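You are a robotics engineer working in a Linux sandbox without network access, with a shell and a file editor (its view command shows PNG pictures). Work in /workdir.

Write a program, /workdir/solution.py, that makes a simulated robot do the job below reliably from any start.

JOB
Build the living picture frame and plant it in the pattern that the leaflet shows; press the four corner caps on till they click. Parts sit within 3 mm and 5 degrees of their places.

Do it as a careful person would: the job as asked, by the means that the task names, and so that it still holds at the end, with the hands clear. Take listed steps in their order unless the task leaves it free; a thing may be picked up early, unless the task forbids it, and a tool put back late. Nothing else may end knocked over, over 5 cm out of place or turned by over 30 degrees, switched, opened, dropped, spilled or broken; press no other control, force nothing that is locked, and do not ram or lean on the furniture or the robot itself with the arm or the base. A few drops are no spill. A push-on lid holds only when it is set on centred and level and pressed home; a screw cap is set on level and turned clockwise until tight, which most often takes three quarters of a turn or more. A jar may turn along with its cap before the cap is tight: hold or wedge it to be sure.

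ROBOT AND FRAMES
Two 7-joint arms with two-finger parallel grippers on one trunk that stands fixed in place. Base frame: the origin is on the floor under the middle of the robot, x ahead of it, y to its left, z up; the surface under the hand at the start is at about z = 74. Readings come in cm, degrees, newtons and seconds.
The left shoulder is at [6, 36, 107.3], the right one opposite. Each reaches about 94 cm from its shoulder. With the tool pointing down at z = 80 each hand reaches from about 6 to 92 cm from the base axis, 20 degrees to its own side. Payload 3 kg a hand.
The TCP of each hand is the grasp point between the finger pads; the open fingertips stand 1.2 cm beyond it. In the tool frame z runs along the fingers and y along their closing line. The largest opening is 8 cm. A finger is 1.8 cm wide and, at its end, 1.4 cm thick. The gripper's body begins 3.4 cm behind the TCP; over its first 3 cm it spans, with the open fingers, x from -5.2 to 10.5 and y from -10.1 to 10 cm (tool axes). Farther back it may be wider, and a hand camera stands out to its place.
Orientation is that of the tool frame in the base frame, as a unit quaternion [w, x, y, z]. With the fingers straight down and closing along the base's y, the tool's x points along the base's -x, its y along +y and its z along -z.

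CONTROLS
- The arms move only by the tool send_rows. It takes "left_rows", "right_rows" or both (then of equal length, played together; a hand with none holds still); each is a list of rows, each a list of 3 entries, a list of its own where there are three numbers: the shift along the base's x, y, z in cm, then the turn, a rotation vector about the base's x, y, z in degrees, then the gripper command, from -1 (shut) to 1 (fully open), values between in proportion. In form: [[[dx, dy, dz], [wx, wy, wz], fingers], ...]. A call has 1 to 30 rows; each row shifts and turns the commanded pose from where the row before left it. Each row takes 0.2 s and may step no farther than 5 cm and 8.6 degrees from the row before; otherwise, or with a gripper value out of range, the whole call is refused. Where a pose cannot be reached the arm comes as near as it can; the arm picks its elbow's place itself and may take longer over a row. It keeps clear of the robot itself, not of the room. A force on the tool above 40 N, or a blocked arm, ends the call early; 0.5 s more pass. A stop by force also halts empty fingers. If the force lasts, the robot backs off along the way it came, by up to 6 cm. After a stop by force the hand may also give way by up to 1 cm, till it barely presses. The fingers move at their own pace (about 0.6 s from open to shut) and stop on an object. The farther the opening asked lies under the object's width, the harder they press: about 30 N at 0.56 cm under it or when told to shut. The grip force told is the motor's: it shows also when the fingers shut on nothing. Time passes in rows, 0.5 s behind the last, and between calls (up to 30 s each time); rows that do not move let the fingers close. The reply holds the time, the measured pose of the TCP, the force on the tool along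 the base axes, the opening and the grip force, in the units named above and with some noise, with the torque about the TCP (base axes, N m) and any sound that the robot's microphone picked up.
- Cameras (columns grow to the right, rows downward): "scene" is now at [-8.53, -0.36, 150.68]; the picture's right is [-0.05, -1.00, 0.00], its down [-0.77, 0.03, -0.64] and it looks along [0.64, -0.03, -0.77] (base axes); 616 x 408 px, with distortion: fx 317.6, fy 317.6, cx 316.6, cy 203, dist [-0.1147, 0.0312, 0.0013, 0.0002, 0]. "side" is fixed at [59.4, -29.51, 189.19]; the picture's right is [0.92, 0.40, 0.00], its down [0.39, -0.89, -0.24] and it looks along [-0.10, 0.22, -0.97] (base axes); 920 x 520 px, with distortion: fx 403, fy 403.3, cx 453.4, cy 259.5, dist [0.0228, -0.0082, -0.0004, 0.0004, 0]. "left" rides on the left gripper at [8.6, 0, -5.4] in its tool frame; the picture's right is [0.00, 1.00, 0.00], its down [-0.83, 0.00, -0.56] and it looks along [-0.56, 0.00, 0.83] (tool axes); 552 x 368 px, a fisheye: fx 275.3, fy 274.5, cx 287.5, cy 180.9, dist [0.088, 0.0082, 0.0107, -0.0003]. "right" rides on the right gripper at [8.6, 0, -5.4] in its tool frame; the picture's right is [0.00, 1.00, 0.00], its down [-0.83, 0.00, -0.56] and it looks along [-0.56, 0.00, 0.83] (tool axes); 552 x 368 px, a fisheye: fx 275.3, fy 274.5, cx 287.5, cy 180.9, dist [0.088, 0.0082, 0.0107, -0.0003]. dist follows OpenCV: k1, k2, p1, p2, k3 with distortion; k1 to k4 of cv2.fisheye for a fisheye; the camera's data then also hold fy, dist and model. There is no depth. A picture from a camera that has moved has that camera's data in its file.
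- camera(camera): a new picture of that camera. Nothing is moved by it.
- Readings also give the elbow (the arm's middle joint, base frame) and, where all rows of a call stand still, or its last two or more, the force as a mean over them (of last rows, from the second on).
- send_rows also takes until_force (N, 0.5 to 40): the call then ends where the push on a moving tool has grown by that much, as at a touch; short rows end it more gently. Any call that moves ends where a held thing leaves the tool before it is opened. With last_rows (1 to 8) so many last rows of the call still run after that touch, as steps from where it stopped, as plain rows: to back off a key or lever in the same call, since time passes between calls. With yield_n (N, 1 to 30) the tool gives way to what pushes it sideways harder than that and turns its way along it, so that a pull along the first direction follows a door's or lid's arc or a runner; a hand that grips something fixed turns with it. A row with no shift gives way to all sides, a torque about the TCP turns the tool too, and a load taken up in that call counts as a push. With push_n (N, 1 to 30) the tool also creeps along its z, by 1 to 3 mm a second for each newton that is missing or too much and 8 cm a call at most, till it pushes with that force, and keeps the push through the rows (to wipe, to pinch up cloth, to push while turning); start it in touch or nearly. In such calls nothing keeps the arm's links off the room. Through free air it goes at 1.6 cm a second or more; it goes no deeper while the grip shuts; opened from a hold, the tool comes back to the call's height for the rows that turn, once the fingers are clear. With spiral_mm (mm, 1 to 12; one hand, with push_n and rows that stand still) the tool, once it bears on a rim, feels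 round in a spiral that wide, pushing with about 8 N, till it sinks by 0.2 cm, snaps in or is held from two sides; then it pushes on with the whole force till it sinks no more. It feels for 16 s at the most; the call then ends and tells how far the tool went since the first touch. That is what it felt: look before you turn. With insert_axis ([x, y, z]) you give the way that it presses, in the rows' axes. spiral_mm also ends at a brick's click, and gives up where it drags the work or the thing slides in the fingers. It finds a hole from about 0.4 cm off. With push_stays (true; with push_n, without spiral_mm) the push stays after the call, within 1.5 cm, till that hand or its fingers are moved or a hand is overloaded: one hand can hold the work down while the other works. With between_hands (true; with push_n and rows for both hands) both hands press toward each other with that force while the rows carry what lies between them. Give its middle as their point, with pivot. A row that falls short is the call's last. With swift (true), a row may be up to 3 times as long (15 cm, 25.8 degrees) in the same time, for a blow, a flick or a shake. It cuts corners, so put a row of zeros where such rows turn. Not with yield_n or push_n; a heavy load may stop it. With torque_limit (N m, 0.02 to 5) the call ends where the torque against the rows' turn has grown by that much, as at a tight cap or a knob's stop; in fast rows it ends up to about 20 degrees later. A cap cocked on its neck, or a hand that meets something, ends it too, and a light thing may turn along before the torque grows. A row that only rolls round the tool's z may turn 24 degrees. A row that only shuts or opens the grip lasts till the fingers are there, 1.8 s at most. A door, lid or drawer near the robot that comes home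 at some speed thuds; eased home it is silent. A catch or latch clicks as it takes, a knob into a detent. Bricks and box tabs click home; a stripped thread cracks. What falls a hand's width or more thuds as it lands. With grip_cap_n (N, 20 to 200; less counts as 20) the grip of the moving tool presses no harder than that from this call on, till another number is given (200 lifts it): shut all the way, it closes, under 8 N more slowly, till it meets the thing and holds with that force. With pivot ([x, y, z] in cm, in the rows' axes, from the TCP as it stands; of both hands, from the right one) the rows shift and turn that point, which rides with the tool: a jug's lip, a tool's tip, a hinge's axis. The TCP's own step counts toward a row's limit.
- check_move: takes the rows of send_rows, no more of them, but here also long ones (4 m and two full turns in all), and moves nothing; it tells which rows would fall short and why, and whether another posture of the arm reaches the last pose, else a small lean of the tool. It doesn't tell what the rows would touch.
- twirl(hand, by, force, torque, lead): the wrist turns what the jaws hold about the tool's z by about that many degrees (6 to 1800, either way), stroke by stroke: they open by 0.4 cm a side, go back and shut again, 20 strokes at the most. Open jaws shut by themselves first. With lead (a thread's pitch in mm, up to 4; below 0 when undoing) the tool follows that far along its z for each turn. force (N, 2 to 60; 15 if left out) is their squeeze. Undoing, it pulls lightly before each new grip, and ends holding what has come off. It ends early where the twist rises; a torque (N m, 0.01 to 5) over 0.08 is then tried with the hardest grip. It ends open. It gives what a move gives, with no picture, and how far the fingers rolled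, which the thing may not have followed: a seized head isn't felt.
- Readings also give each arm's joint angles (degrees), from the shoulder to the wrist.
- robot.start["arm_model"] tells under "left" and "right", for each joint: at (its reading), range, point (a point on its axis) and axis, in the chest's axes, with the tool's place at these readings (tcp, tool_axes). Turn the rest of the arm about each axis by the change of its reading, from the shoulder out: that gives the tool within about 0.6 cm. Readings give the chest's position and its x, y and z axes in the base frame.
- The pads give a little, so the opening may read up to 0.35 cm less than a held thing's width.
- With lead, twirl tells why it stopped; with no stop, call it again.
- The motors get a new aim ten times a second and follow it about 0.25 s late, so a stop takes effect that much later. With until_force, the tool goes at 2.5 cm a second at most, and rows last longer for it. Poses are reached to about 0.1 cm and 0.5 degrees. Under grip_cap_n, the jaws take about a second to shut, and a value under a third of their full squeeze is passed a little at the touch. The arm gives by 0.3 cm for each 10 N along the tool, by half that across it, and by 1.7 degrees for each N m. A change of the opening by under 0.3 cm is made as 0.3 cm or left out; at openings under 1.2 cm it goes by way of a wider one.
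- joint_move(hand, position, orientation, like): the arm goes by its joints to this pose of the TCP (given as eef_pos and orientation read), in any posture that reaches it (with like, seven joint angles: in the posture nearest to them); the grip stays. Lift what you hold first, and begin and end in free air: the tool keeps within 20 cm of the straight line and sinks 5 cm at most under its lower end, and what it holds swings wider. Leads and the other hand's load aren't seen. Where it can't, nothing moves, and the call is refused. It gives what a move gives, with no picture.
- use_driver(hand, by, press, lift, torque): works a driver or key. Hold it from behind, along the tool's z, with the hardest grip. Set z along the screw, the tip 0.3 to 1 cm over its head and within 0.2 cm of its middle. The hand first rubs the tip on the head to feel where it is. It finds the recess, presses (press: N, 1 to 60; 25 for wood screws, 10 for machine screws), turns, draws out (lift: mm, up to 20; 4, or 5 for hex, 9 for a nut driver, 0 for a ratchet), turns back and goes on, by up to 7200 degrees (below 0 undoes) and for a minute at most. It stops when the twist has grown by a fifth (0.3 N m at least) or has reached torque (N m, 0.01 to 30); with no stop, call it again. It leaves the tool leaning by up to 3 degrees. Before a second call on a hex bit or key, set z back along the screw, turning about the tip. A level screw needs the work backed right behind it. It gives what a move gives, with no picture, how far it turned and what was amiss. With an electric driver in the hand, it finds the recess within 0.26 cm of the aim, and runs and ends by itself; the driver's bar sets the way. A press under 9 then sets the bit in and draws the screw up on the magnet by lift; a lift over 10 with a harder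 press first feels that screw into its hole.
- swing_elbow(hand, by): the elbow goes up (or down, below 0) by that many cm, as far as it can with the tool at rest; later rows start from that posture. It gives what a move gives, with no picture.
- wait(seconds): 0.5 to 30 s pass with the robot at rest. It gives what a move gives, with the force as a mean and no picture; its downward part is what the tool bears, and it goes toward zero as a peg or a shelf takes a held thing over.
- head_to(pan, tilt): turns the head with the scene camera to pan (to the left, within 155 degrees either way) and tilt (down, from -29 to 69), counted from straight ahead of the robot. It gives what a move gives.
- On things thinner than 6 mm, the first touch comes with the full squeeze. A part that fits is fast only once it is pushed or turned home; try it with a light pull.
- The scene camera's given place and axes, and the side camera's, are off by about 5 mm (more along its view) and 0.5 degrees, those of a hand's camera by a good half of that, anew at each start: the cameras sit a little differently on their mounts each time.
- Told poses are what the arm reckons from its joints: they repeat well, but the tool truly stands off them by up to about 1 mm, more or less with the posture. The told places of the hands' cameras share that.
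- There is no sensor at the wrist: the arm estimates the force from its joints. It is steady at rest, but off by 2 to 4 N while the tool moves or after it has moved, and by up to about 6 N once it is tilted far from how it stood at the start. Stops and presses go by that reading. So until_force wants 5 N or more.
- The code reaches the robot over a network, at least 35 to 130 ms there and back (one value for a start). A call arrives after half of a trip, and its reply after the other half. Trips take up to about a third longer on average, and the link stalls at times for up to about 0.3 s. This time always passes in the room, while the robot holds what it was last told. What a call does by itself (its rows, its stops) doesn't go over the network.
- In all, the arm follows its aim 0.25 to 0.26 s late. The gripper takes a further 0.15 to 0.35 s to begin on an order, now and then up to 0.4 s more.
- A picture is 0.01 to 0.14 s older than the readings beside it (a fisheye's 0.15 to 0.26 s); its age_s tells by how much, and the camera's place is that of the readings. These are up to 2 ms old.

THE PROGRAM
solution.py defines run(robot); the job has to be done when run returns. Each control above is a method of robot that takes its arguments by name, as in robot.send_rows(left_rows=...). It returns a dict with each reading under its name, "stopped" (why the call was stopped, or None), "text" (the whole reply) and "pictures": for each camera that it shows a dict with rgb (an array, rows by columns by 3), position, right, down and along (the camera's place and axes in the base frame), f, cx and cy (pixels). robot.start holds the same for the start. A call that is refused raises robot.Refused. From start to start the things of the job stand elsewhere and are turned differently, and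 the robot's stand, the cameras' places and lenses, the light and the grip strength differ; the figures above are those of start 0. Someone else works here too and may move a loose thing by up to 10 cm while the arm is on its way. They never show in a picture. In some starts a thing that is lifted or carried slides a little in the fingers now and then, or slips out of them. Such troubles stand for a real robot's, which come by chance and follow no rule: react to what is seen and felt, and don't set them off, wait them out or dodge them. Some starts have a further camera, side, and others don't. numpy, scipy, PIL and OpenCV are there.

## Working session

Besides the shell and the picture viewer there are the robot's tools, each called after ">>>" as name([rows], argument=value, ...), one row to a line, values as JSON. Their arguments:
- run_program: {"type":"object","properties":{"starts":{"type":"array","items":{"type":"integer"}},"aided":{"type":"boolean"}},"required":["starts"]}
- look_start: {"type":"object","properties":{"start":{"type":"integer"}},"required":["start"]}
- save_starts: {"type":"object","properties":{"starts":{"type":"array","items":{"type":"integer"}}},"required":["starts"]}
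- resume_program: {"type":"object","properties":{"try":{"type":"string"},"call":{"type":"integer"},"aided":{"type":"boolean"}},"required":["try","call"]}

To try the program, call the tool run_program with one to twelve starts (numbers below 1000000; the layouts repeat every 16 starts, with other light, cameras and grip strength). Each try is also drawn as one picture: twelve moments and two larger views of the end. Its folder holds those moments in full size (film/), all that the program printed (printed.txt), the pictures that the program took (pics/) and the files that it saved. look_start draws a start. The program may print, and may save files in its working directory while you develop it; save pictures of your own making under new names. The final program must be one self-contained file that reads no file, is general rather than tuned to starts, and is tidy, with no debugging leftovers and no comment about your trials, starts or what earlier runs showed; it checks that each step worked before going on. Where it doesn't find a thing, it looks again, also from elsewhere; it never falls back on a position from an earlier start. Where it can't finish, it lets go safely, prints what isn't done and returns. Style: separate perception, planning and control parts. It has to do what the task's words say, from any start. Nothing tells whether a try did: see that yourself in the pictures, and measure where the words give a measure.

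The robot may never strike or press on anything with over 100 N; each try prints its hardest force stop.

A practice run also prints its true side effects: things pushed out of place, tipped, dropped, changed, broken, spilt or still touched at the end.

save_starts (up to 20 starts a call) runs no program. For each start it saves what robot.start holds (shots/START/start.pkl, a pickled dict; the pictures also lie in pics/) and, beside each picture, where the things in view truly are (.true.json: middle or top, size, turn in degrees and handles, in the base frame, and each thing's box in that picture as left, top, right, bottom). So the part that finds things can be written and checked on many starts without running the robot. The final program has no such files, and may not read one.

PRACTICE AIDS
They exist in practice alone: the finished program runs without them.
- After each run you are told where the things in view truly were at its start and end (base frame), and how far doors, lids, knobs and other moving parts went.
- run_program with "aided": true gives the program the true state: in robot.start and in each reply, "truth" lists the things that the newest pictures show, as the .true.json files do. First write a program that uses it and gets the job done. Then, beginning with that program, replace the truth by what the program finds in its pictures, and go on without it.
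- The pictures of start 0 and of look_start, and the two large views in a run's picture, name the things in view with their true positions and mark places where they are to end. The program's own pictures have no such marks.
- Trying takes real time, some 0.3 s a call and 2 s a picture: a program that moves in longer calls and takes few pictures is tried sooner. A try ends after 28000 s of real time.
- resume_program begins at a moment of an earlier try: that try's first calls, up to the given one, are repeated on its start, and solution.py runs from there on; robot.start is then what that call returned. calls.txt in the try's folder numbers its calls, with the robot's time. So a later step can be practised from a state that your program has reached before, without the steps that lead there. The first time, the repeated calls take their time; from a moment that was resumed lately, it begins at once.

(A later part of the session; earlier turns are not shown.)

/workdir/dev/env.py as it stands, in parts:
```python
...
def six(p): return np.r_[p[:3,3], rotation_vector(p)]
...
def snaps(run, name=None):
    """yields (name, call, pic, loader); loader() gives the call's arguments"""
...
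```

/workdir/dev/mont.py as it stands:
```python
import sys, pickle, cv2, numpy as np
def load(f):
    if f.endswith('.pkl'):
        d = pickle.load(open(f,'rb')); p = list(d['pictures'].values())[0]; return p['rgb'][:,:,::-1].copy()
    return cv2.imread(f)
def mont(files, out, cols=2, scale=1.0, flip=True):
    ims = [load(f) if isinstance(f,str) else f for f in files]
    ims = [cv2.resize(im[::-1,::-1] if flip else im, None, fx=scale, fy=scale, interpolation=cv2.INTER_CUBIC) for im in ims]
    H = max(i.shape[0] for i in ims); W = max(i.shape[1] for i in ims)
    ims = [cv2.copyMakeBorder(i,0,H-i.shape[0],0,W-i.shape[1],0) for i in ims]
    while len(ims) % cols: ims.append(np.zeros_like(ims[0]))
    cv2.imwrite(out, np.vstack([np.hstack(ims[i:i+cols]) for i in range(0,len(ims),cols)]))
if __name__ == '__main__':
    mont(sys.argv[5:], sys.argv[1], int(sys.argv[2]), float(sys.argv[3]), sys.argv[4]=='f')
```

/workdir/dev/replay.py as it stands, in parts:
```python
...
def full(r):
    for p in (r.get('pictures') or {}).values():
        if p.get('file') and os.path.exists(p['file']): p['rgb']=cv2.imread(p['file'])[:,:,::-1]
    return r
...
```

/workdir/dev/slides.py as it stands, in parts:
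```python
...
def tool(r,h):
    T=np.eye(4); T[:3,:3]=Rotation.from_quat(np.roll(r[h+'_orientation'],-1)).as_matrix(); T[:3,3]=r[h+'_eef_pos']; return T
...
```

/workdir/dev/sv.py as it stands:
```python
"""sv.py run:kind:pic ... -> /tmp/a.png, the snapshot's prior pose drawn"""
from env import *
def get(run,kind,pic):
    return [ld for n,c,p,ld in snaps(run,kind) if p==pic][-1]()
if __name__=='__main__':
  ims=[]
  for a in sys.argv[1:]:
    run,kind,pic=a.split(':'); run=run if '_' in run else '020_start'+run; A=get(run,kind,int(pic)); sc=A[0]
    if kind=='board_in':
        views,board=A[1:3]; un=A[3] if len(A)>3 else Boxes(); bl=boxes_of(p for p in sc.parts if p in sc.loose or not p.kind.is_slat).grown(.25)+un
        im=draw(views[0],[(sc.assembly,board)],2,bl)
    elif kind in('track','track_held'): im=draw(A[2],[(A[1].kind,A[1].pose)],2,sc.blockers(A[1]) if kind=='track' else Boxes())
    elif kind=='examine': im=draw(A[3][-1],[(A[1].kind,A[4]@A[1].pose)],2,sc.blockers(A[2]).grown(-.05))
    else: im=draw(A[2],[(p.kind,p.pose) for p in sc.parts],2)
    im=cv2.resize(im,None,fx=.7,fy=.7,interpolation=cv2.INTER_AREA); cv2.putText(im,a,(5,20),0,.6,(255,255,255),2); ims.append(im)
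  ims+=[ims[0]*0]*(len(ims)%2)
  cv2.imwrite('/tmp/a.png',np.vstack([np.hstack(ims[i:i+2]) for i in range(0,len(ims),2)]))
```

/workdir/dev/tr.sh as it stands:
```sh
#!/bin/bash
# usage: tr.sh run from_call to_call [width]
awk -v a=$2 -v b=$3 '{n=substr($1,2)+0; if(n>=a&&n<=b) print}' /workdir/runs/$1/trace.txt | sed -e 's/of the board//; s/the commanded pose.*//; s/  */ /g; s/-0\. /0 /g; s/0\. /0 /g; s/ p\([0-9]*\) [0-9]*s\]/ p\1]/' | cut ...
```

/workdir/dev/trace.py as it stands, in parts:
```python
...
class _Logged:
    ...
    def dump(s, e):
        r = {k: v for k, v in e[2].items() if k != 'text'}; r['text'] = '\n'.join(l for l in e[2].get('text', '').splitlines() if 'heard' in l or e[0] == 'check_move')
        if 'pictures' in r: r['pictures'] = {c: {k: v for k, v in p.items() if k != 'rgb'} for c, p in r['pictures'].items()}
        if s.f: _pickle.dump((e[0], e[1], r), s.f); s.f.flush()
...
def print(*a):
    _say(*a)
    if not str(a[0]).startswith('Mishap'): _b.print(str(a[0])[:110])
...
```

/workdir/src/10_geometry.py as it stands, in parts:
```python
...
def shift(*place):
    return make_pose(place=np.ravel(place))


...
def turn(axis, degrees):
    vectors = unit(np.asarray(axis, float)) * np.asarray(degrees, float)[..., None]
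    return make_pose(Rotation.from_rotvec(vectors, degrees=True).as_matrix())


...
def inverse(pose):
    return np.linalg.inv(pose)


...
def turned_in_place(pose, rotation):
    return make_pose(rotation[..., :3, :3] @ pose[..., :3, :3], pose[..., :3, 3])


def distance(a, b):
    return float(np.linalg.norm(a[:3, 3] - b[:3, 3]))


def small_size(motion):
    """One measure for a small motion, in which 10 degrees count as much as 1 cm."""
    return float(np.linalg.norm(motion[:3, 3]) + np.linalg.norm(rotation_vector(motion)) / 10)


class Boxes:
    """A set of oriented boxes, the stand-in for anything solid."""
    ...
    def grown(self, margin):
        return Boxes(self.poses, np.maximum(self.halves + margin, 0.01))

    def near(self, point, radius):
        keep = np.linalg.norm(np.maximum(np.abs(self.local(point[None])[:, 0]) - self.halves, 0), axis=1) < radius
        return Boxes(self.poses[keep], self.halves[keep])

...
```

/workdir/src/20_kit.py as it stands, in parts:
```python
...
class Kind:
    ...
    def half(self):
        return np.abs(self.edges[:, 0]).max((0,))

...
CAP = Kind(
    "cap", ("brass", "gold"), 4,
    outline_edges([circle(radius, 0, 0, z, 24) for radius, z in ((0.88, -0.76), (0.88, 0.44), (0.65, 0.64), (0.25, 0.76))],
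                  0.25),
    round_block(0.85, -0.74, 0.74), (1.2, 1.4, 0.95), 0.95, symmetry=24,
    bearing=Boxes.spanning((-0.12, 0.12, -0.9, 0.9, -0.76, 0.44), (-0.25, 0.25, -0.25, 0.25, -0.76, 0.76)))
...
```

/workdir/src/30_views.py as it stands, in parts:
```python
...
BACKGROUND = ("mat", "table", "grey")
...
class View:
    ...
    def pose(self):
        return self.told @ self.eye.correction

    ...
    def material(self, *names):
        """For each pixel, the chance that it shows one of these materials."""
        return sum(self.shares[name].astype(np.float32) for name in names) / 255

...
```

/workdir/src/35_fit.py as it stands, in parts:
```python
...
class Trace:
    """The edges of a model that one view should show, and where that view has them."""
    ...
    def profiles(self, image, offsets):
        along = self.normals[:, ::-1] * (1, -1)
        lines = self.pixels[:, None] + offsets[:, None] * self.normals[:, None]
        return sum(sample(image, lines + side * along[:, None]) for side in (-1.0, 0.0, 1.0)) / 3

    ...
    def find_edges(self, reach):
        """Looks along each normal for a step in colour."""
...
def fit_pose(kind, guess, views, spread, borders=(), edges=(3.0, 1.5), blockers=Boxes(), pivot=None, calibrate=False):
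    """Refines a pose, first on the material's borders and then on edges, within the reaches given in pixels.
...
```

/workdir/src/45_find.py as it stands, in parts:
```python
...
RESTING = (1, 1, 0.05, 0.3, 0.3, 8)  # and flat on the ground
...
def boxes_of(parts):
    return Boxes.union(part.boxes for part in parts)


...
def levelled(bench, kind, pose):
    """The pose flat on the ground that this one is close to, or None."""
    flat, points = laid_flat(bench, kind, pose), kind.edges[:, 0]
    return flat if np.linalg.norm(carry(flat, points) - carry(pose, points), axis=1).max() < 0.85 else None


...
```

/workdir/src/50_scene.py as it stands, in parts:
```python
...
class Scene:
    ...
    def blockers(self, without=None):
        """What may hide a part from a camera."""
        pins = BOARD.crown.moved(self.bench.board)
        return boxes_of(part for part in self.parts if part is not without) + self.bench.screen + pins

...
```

View /tmp/a.png

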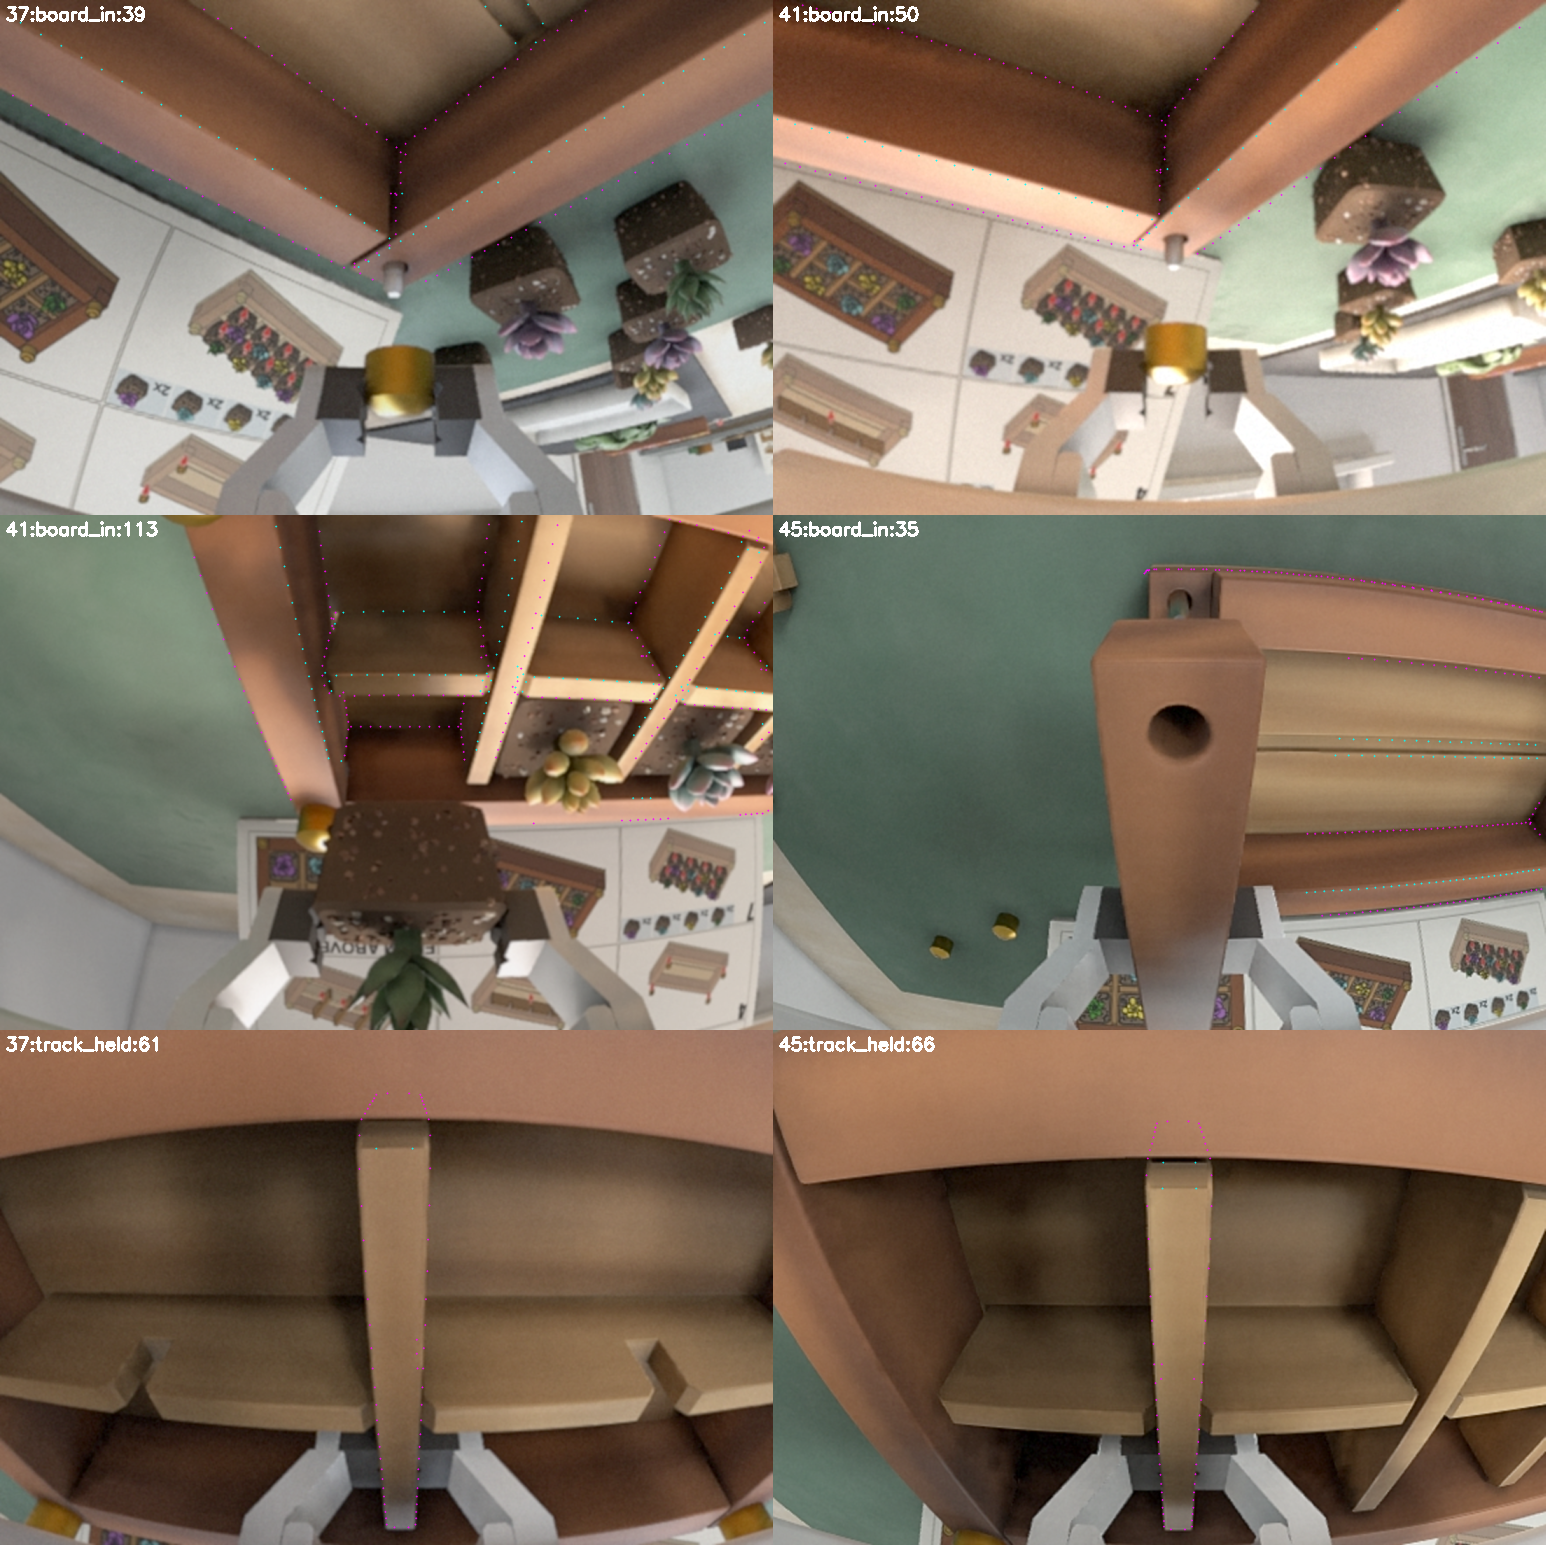

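```bash
cd /workdir/dev && cat > h1.py <<'EOF'
"""board_in candidates for true and displaced priors -> /tmp/h1_RUN.pkl"""
from env import *
def allvotes(kind,pose,views,bl):
    out=[]
    for v in views:
        t=Trace(kind,pose,v,bl); t.find_edges(2.5)
        edge=t.weights/t.trust*np.exp(-0.5*(t.offsets/1.2)**2); wide=t.weights/t.trust*np.exp(-0.5*(t.offsets/2.0)**2)
        sh=t.profiles(v.material(*kind.materials),np.array([-3.,3.])); bg=t.profiles(v.material(*BACKGROUND),np.array([-4.,4.]))
        out.append(np.c_[edge,sh,t.crosswise,t.outline,t.trust,wide,bg])
    return np.concatenate(out).astype(np.float32)
if __name__=='__main__':
  rng=np.random.default_rng(0)
  for run in sys.argv[1:]:
    R=[]
    for n,c,p,ld in snaps(run,'board_in'):
        A=ld(); sc,views,board=A[:3]; un=A[3] if len(A)>3 else Boxes()
        if len(views)>1: continue
        m=sc.assembly; bl=boxes_of(q for q in sc.parts if q in sc.loose or not q.kind.is_slat).grown(.25)+un
        for d in (0,0.45,1.5,5):
            a=rng.uniform(0,6.3); prior=board@shift(d*np.cos(a),d*np.sin(a),0)@turn(Z,rng.normal()*d*1.5)
            fits=[fit_pose(m,prior,views,sp,(),r,bl) for sp,r in (((0.06,0.06,0.01,0.02,0.02,0.12),(4,3,2)),((0.4,0.4,0.01,0.02,0.02,1.5),(9,6,4,3,2)))]
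            R.append((run[-2:],p,d,[six(inverse(board)@f)[[0,1,5]] for f in fits],[small_size(inverse(prior)@f) for f in fits],[allvotes(m,f,views,bl) for f in fits]))
    pickle.dump(R,open(f'/tmp/h1_{run}.pkl','wb'))
EOF
time (python3 h1.py 020_start37 020_start41 020_start46 & python3 h1.py 020_start38 020_start45 020_start47; wait)
```

```text
real	1m45.670s
user	2m48.197s
sys	0m11.809s
```

```bash
cd /workdir/dev && cat > h2.py <<'EOF'
import pickle,glob,numpy as np
np.set_printoptions(precision=2,suppress=True,linewidth=180)
R=sum([pickle.load(open(f,'rb')) for f in sorted(glob.glob('/tmp/h1_*.pkl'))],[])
def old(v):
    v=v[v[:,4]>0]; e,i,ends=v[:,0],v[:,1],v[:,3]; vo=e*(.7+.3*i); b=vo.sum()/max(len(e),15)
    return min(b,.4*b+.6*vo@ends/ends.sum()+.1) if ends.sum()>5 else b
def pool(v,col=0,wi=1):
    w=np.where(v[:,4]>0,1,wi); return (v[:,col]*w).sum()/max(w.sum(),15)
def dirs(v,col=0):
    c=v[:,3]>0; a=pool(v,col)
    return min([a]+[.5*a+.5*v[m,col].mean()+.05 for m in (c,~c) if m.sum()>5])
S=dict(old=old,pool=pool,wide=lambda v:pool(v,6),dirs=dirs,dirsw=lambda v:dirs(v,6))
for name,f in S.items():
    good,bad,marg,gain=[],[],[],[]
    for run,p,d,errs,sizes,votes in R:
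        if (run,p) in (('41',31),('41',38),('41',33)): continue
        s=[f(v) for v in votes]; e=[np.hypot(*x[:2])+abs(x[2])/6 for x in errs]
        if d==0:
            good.append(s[0])
            if e[1]>.25: marg.append((round(s[1]-s[0],2),run,p))
        else:
            k=int(np.argmax(s))
            if e[k]>.8: bad.append(s[k])
            if d==.45 and e[1]<.15 and e[0]>.25: gain.append(s[1]-s[0])
    print(name,'good',np.percentile(good,[0,1,3,10,50]),'bad',np.percentile(bad,[50,75,90,97,100]),'gain',np.percentile(gain,[0,5,25,50]),len(gain)); print('   ',[(float(a),b,c) for a,b,c in sorted(marg)[::-1][:6]])
EOF
python3 h2.py
```

```text
old good [0.31 0.42 0.54 0.66 0.78] bad [0.23 0.35 0.52 0.69 0.84] gain [0.05 0.19 0.33 0.4 ] 156
    [(0.23000000417232513, '41', 95), (0.11999999731779099, '45', 35), (0.05000000074505806, '41', 30), (0.019999999552965164, '37', 35), (0.009999999776482582, '38', 35), (0.009999999776482582, '37', 37)]
pool good [0.41 0.51 0.61 0.73 0.81] bad [0.26 0.36 0.55 0.72 0.87] gain [0.08 0.21 0.35 0.42] 156
    [(0.28, '41', 95), (0.11, '45', 35), (0.02, '37', 37), (0.02, '37', 35), (-0.0, '38', 35), (-0.15, '41', 30)]
wide good [0.64 0.69 0.75 0.82 0.89] bad [0.34 0.46 0.61 0.78 0.92] gain [0.05 0.17 0.26 0.35] 156
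    [(0.21, '41', 95), (0.03, '45', 35), (0.02, '37', 35), (0.01, '37', 37), (0.0, '38', 35), (-0.18, '41', 30)]
dirs good [0.41 0.49 0.61 0.71 0.81] bad [0.25 0.34 0.44 0.56 0.81] gain [0.09 0.26 0.38 0.44] 156
    [(0.28, '41', 95), (0.11, '45', 35), (0.02, '37', 37), (0.02, '37', 35), (-0.0, '38', 35), (-0.23, '41', 30)]
dirsw good [0.64 0.69 0.74 0.82 0.89] bad [0.32 0.42 0.53 0.63 0.87] gain [0.05 0.19 0.3  0.38] 156
    [(0.21, '41', 95), (0.03, '45', 35), (0.02, '37', 35), (0.01, '37', 37), (0.0, '38', 35), (-0.26, '41', 30)]
```

```bash
cd /workdir/dev && cat > h3.py <<'EOF'
"""track and track_held candidates -> /tmp/h3_RUN.pkl"""
from h1 import *
rng=np.random.default_rng(0)
for run in sys.argv[1:]:
    R=[];H=[]
    for n,c,p,ld in snaps(run):
        if n=='track':
            A=ld(); sc,part,view=A[:3]; kind=part.kind; bl=(sc.blockers(part)+(A[3] if len(A)>3 else Boxes())).near(part.place,20)
            flat=levelled(sc.bench,kind,part.pose); resting=flat is not None and np.allclose(flat[2],part.pose[2],atol=.06)
            spread=RESTING if resting else (0.6,0.6,0.15,*np.full(2,14/kind.half[0]),6)
            for d in (0,0.5,1.5,5):
                a=rng.uniform(0,6.3) if rng.random()<.6 else np.arctan2(part.pose[1,0],part.pose[0,0])+np.pi*rng.integers(2)
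                prior=shift(d*np.cos(a),d*np.sin(a),0)@turned_in_place(part.pose,turn(Z,rng.normal()*d))
                fits=[fit_pose(kind,prior,[view],spread,(),(4,3,2),bl)]+[fit_pose(kind,prior@shift(al,0,0),[view],spread,(14,8,5),(4,3,2),bl) for al in ((0,-.6,.6) if kind.is_slat else (0,))]
                R.append((run[-2:],p,kind.name,d,[six(inverse(part.pose)@f) for f in fits],[distance(prior,f) for f in fits],[allvotes(kind,f,[view],bl) for f in fits]))
        if n=='track_held':
            sc,part,view=ld(); kind=part.kind; bl=sc.blockers(part).grown(-.05).near(part.place,15)
            square=max(0.4,1/kind.half[0]); firm=(0.03,0.02,0.015,square,square,square) if kind is CAP else (0.1,0.03,0.05,square,1,square)
            for d in (0,1):
                true=inverse(view.tool)@part.pose; in_tool=shift(rng.uniform(-.8,.8)*d*min(1,kind.half[0]/2),0,-rng.uniform(0,.6)*d)@turn(Y,rng.uniform(-8,8)*d)@true
                fits=[fit_pose(kind,view.tool@in_tool,[view],firm,(),(4,3,2),bl,pivot=view.tool)]
                for slide,sink,pitch in itertools.product((0,-0.7,0.7),(0,0.6),(0,-10,10)):
                    fits.append(fit_pose(kind,view.tool@shift(slide,0,sink)@turn(Y,pitch)@in_tool,[view],(0.4,0.03,0.3,square,5,square),(16,7),(6,3,2),bl,pivot=view.tool))
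                prior=view.tool@in_tool
                H.append((run[-2:],p,kind.name,d,[six(inverse(view.tool)@f@inverse(true)) for f in fits],[(small_size(inverse(prior)@f),(f-prior)[2,3]) for f in fits],[allvotes(kind,f,[view],bl) for f in fits]))
    pickle.dump((R,H),open(f'/tmp/h3_{run}.pkl','wb'))
EOF
time (python3 h3.py 020_start37 020_start41 020_start46 & python3 h3.py 020_start38 020_start45 020_start47; wait)
```

```text
real	1m0.799s
user	1m47.351s
sys	0m1.490s
```

```bash
cd /workdir/dev && cat > h4.py <<'EOF'
import pickle,glob,numpy as np
np.set_printoptions(precision=2,suppress=True,linewidth=180)
D=[pickle.load(open(f,'rb')) for f in sorted(glob.glob('/tmp/h3_*.pkl'))]; R=sum([d[0] for d in D],[]); H=sum([d[1] for d in D],[])
def old(v,slat):
    v=v[v[:,4]>0]; e,i,ends=v[:,0],v[:,1],v[:,3]; vo=e*(.7+.3*i); b=vo.sum()/max(len(e),15)
    return min(b,.4*b+.6*vo@ends/ends.sum()+.1) if ends.sum()>5 and slat else b
def new(col,mat):
    def f(v,slat):
        e=v[:,col]*(1-mat+mat*v[:,1]); c=v[:,3]>0; a=e.sum()/max(len(e),15)
        return min([a]+[.5*a+.5*e[m].mean()+.05 for m in (c,~c) if m.sum()>5])
    return f
S=dict(old=old,n0=new(0,.3),w0=new(6,0),w3=new(6,.3))
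print('TRACK')
for name,f in S.items():
    good={};bad=[];wrong=[];miss=0;n=0
    for run,p,kind,d,errs,sizes,votes in R:
        if run=='41' and p in(28,29,35,36,37): continue
        slat='side' in kind or 'div' in kind
        s=np.array([f(v,slat) for v in votes]); t=s-.05*np.array(sizes)+np.r_[.04,np.zeros(len(s)-1)]
        if name=='old': t=s-.03*np.array(sizes); t[0]=-1
        k=t.argmax(); e=np.linalg.norm(errs[k][:3])
        if d==0:
            good.setdefault(kind,[]).append(s[k])
            if e>.3: wrong.append((run,p))
        elif e>.6 and sizes[k]<.5: bad.append(s[k])
        if d==.5: n+=1; miss+=e>.3
    print(name,{k:np.percentile(v,[0,10,50]) for k,v in good.items()},'\n   bad',np.percentile(bad,[50,75,90,97,100]),len(bad),'wrong',wrong,'miss',miss,n)
print('HELD')
for name,f in S.items():
  for bonus in (.08,.12):
    good={};wrong=[];miss=[];n=0
    for run,p,kind,d,errs,sizes,votes in H:
        slat='side' in kind or 'div' in kind
        s=np.array([f(v,slat) for v in votes]); z=np.array(sizes); t=s-.02*z[:,0]-.08*(z[:,1]>.1); t[0]=s[0]+bonus
        k=t.argmax(); e=np.hypot(errs[k][0],errs[k][2])+abs(errs[k][4])/20
        if d==0:
            good.setdefault(kind,[]).append(s[k])
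            if e>.3: wrong.append((run,p,kind[:7],round(float(t[k]-t[0]),2)))
        else: n+=1; miss+=[kind]*int(e>.3)
    print(name,bonus,{k:round(float(min(v)),2) for k,v in good.items()},'\n   wrong',wrong,'miss',{k:miss.count(k) for k in set(miss)},n)
EOF
python3 h4.py
```

```text
TRACK
old {'long side': array([0.59, 0.64, 0.88]), 'short side': array([0.7 , 0.8 , 0.93]), 'cap': array([0.8 , 0.82, 0.89]), 'long divider': array([0.81, 0.81, 0.86]), 'short divider': array([0.65, 0.7 , 0.89]), 'plug': array([0.8 , 0.84, 0.9 ])} 
   bad [0.14 0.29 0.46 0.6  0.77] 87 wrong [('41', 26), ('41', 27), ('41', 34)] miss 3 116
n0 {'long side': array([0.71, 0.73, 0.87]), 'short side': array([0.71, 0.81, 0.92]), 'cap': array([0.81, 0.84, 0.89]), 'long divider': array([0.79, 0.79, 0.85]), 'short divider': array([0.7 , 0.71, 0.88]), 'plug': array([0.64, 0.75, 0.81])} 
   bad [0.18 0.32 0.41 0.56 0.77] 132 wrong [('41', 34)] miss 4 116
w0 {'long side': array([0.95, 0.96, 0.98]), 'short side': array([0.96, 0.97, 0.99]), 'cap': array([0.9 , 0.91, 0.94]), 'long divider': array([0.94, 0.94, 0.95]), 'short divider': array([0.95, 0.95, 0.96]), 'plug': array([0.77, 0.84, 0.89])} 
   bad [0.28 0.45 0.59 0.75 0.98] 129 wrong [('41', 34)] miss 3 116
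w3 {'long side': array([0.74, 0.76, 0.9 ]), 'short side': array([0.74, 0.83, 0.94]), 'cap': array([0.86, 0.91, 0.93]), 'long divider': array([0.84, 0.84, 0.89]), 'short divider': array([0.73, 0.75, 0.92]), 'plug': array([0.76, 0.8 , 0.87])} 
   bad [0.21 0.39 0.5  0.63 0.79] 129 wrong [('41', 34)] miss 4 116
HELD
old 0.08 {'long side': 0.53, 'short side': 0.44, 'cap': 0.63, 'long divider': 0.52, 'short divider': 0.4, 'plug': 0.55} 
   wrong [('37', 54, 'cap', 0.21), ('37', 61, 'short d', 0.08), ('37', 94, 'plug', 0.03), ('41', 32, 'long si', 0.45), ('41', 62, 'cap', 0.09), ('41', 64, 'cap', 0.01), ('45', 58, 'short d', 0.07), ('45', 62, 'short d', 0.19), ('45', 66, 'short d', 0.11)] miss {'plug': 8, 'short side': 1, 'cap': 4, 'long divider': 2, 'short divider': 17, 'long side': 1} 155
old 0.12 {'long side': 0.53, 'short side': 0.44, 'cap': 0.59, 'long divider': 0.52, 'short divider': 0.4, 'plug': 0.54} 
   wrong [('37', 54, 'cap', 0.17), ('37', 61, 'short d', 0.04), ('41', 32, 'long si', 0.41), ('41', 62, 'cap', 0.05), ('45', 58, 'short d', 0.03), ('45', 62, 'short d', 0.15), ('45', 66, 'short d', 0.07)] miss {'plug': 9, 'short side': 1, 'cap': 6, 'long divider': 4, 'short divider': 19, 'long side': 1} 155
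n0 0.08 {'long side': 0.49, 'short side': 0.47, 'cap': 0.61, 'long divider': 0.53, 'short divider': 0.37, 'plug': 0.56} 
   wrong [('37', 54, 'cap', 0.33), ('37', 61, 'short d', 0.01), ('37', 76, 'plug', 0.04), ('37', 94, 'plug', 0.08), ('41', 32, 'long si', 0.34), ('41', 62, 'cap', 0.08), ('41', 64, 'cap', 0.02), ('41', 85, 'short d', 0.01), ('45', 58, 'short d', 0.06), ('45', 62, 'short d', 0.02)] miss {'plug': 9, 'short side': 1, 'cap': 4, 'long divider': 4, 'short divider': 13, 'long side': 1} 155
n0 0.12 {'long side': 0.49, 'short side': 0.47, 'cap': 0.61, 'long divider': 0.53, 'short divider': 0.37, 'plug': 0.56} 
   wrong [('37', 54, 'cap', 0.29), ('37', 76, 'plug', 0.0), ('37', 94, 'plug', 0.04), ('41', 32, 'long si', 0.3), ('41', 62, 'cap', 0.04), ('45', 58, 'short d', 0.02)] miss {'plug': 9, 'short side': 2, 'cap': 4, 'long divider': 5, 'short divider': 14, 'long side': 1} 155
w0 0.08 {'long side': 0.74, 'short side': 0.77, 'cap': 0.81, 'long divider': 0.76, 'short divider': 0.64, 'plug': 0.7} 
   wrong [('37', 54, 'cap', 0.24), ('37', 76, 'plug', 0.03), ('41', 32, 'long si', 0.36), ('41', 62, 'cap', 0.02), ('41', 85, 'short d', 0.04), ('45', 58, 'short d', 0.01), ('45', 62, 'short d', 0.02)] miss {'short side': 2, 'plug': 7, 'cap': 5, 'long divider': 2, 'short divider': 13, 'long side': 1} 155
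w0 0.12 {'long side': 0.74, 'short side': 0.77, 'cap': 0.74, 'long divider': 0.72, 'short divider': 0.64, 'plug': 0.7} 
   wrong [('37', 54, 'cap', 0.2), ('41', 32, 'long si', 0.32), ('41', 85, 'short d', 0.0)] miss {'plug': 8, 'short side': 2, 'cap': 6, 'long divider': 5, 'short divider': 15, 'long side': 1} 155
w3 0.08 {'long side': 0.64, 'short side': 0.64, 'cap': 0.76, 'long divider': 0.67, 'short divider': 0.52, 'plug': 0.65} 
   wrong [('37', 54, 'cap', 0.24), ('37', 61, 'short d', 0.01), ('37', 76, 'plug', 0.03), ('41', 32, 'long si', 0.34), ('41', 62, 'cap', 0.02), ('41', 85, 'short d', 0.0), ('45', 58, 'short d', 0.05), ('45', 62, 'short d', 0.04)] miss {'short side': 2, 'plug': 6, 'cap': 5, 'long divider': 3, 'short divider': 14, 'long side': 1} 155
w3 0.12 {'long side': 0.64, 'short side': 0.64, 'cap': 0.73, 'long divider': 0.67, 'short divider': 0.52, 'plug': 0.65} 
   wrong [('37', 54, 'cap', 0.2), ('41', 32, 'long si', 0.3), ('45', 58, 'short d', 0.01), ('45', 62, 'short d', 0.0)] miss {'plug': 7, 'short side': 2, 'cap': 6, 'long divider': 6, 'short divider': 16, 'long side': 1} 155
```

```bash
cd /workdir/dev && python3 sv.py 41:track:34 37:track_held:54 41:track_held:32 41:track_held:62; cd ..; dev/tr.sh 020_start37 305 335; dev/tr.sh 020_start41 320 362
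```

```text
[305 p52] rise 0.20 [-0.01 0.03] F [-1. 0.5 0.4]
[309 p52] !! ['heard: snap'] None
[313 p52] PLAN 0.6s cap [70.9, -39.4, 75.3] t6 -> cap at x -6.4, y -12.2 r c2.1 o4.0 k0 g[-0.2, 0.1, 0.8] yaw -70>30 tilt 6>0
[316 p53] hole 0.94
[316 p53] track True [-0.05 0.08 0.09 2.28 -2.94 0.33] sup 0.89
[321 p53] hold 1.72
[326 p54] held [ 0.16 -0.01 -0.27 0.47 1.29 -0.22] sup 0.83
[326 p54] board [0 0.05 0 ] 0.80 [ 0.13 -0.19 -0.35]
[330 p54] lined [-0.06 -0.01] [-0.08 -0.02 -0.16]
[331 p54] rise 0.22 [-0.03 0.01] F [-0.9 0.3 2.3]
[334 p54] !! ['heard: snap'] None
[321 p61] hold 1.66
[326 p62] held [-0.49 0.03 0.38 -0.61 0.63 -0.38] sup 0.76
[326 p62] board [0.03 0.06 0.02] 0.77 [-0.11 -0.02 0.05]
[330 p62] lined [ 0.01 0 ] [-0.06 -0.25 -0.13]
[332 p62] spiral stopped in row 4 (right hand): it sank and bears again, or is held from two sides; 
[332 p62] !! [] stopped in row 4 (right hand): it sank and bears again, or is held from two sides; 
[332 p62] rise -0.21 [0.34 0.07] F [ 0.8 -0.5 3.9]
[334 p62] !! ['heard: snap'] None
[338 p62] PLAN 0.4s cap [91.2, -35.3, 75.6] t0 -> cap at x -6.4, y 12.2 r c7.4 o4.0 k0 g[0.0, 0.0, 1.0] yaw -4>45 tilt 30>30
[341 p63] hole 1.49
[341 p63] track True [-0.09 0.05 -0.01 0 0 -0.22] sup 0.92
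[346 p63] hold 1.72
[351 p64] held [ 0.27 0.02 -0.19 -0.3 8.4 0.51] sup 0.71
[351 p64] board [-0.02 -0.04 0.05] 0.63 [-0.08 0.04 0.06]
[355 p64] lined [ 0.01 -0.01] [0.29 0.08 0.19]
[357 p64] spiral stopped in row 4 (right hand): it sank and bears again, or is held from two sides; 
[357 p64] !! [] stopped in row 4 (right hand): it sank and bears again, or is held from two sides; 
[357 p64] rise 0.10 [-0.36 -0.31] F [0.9 1.8 4.3]
```

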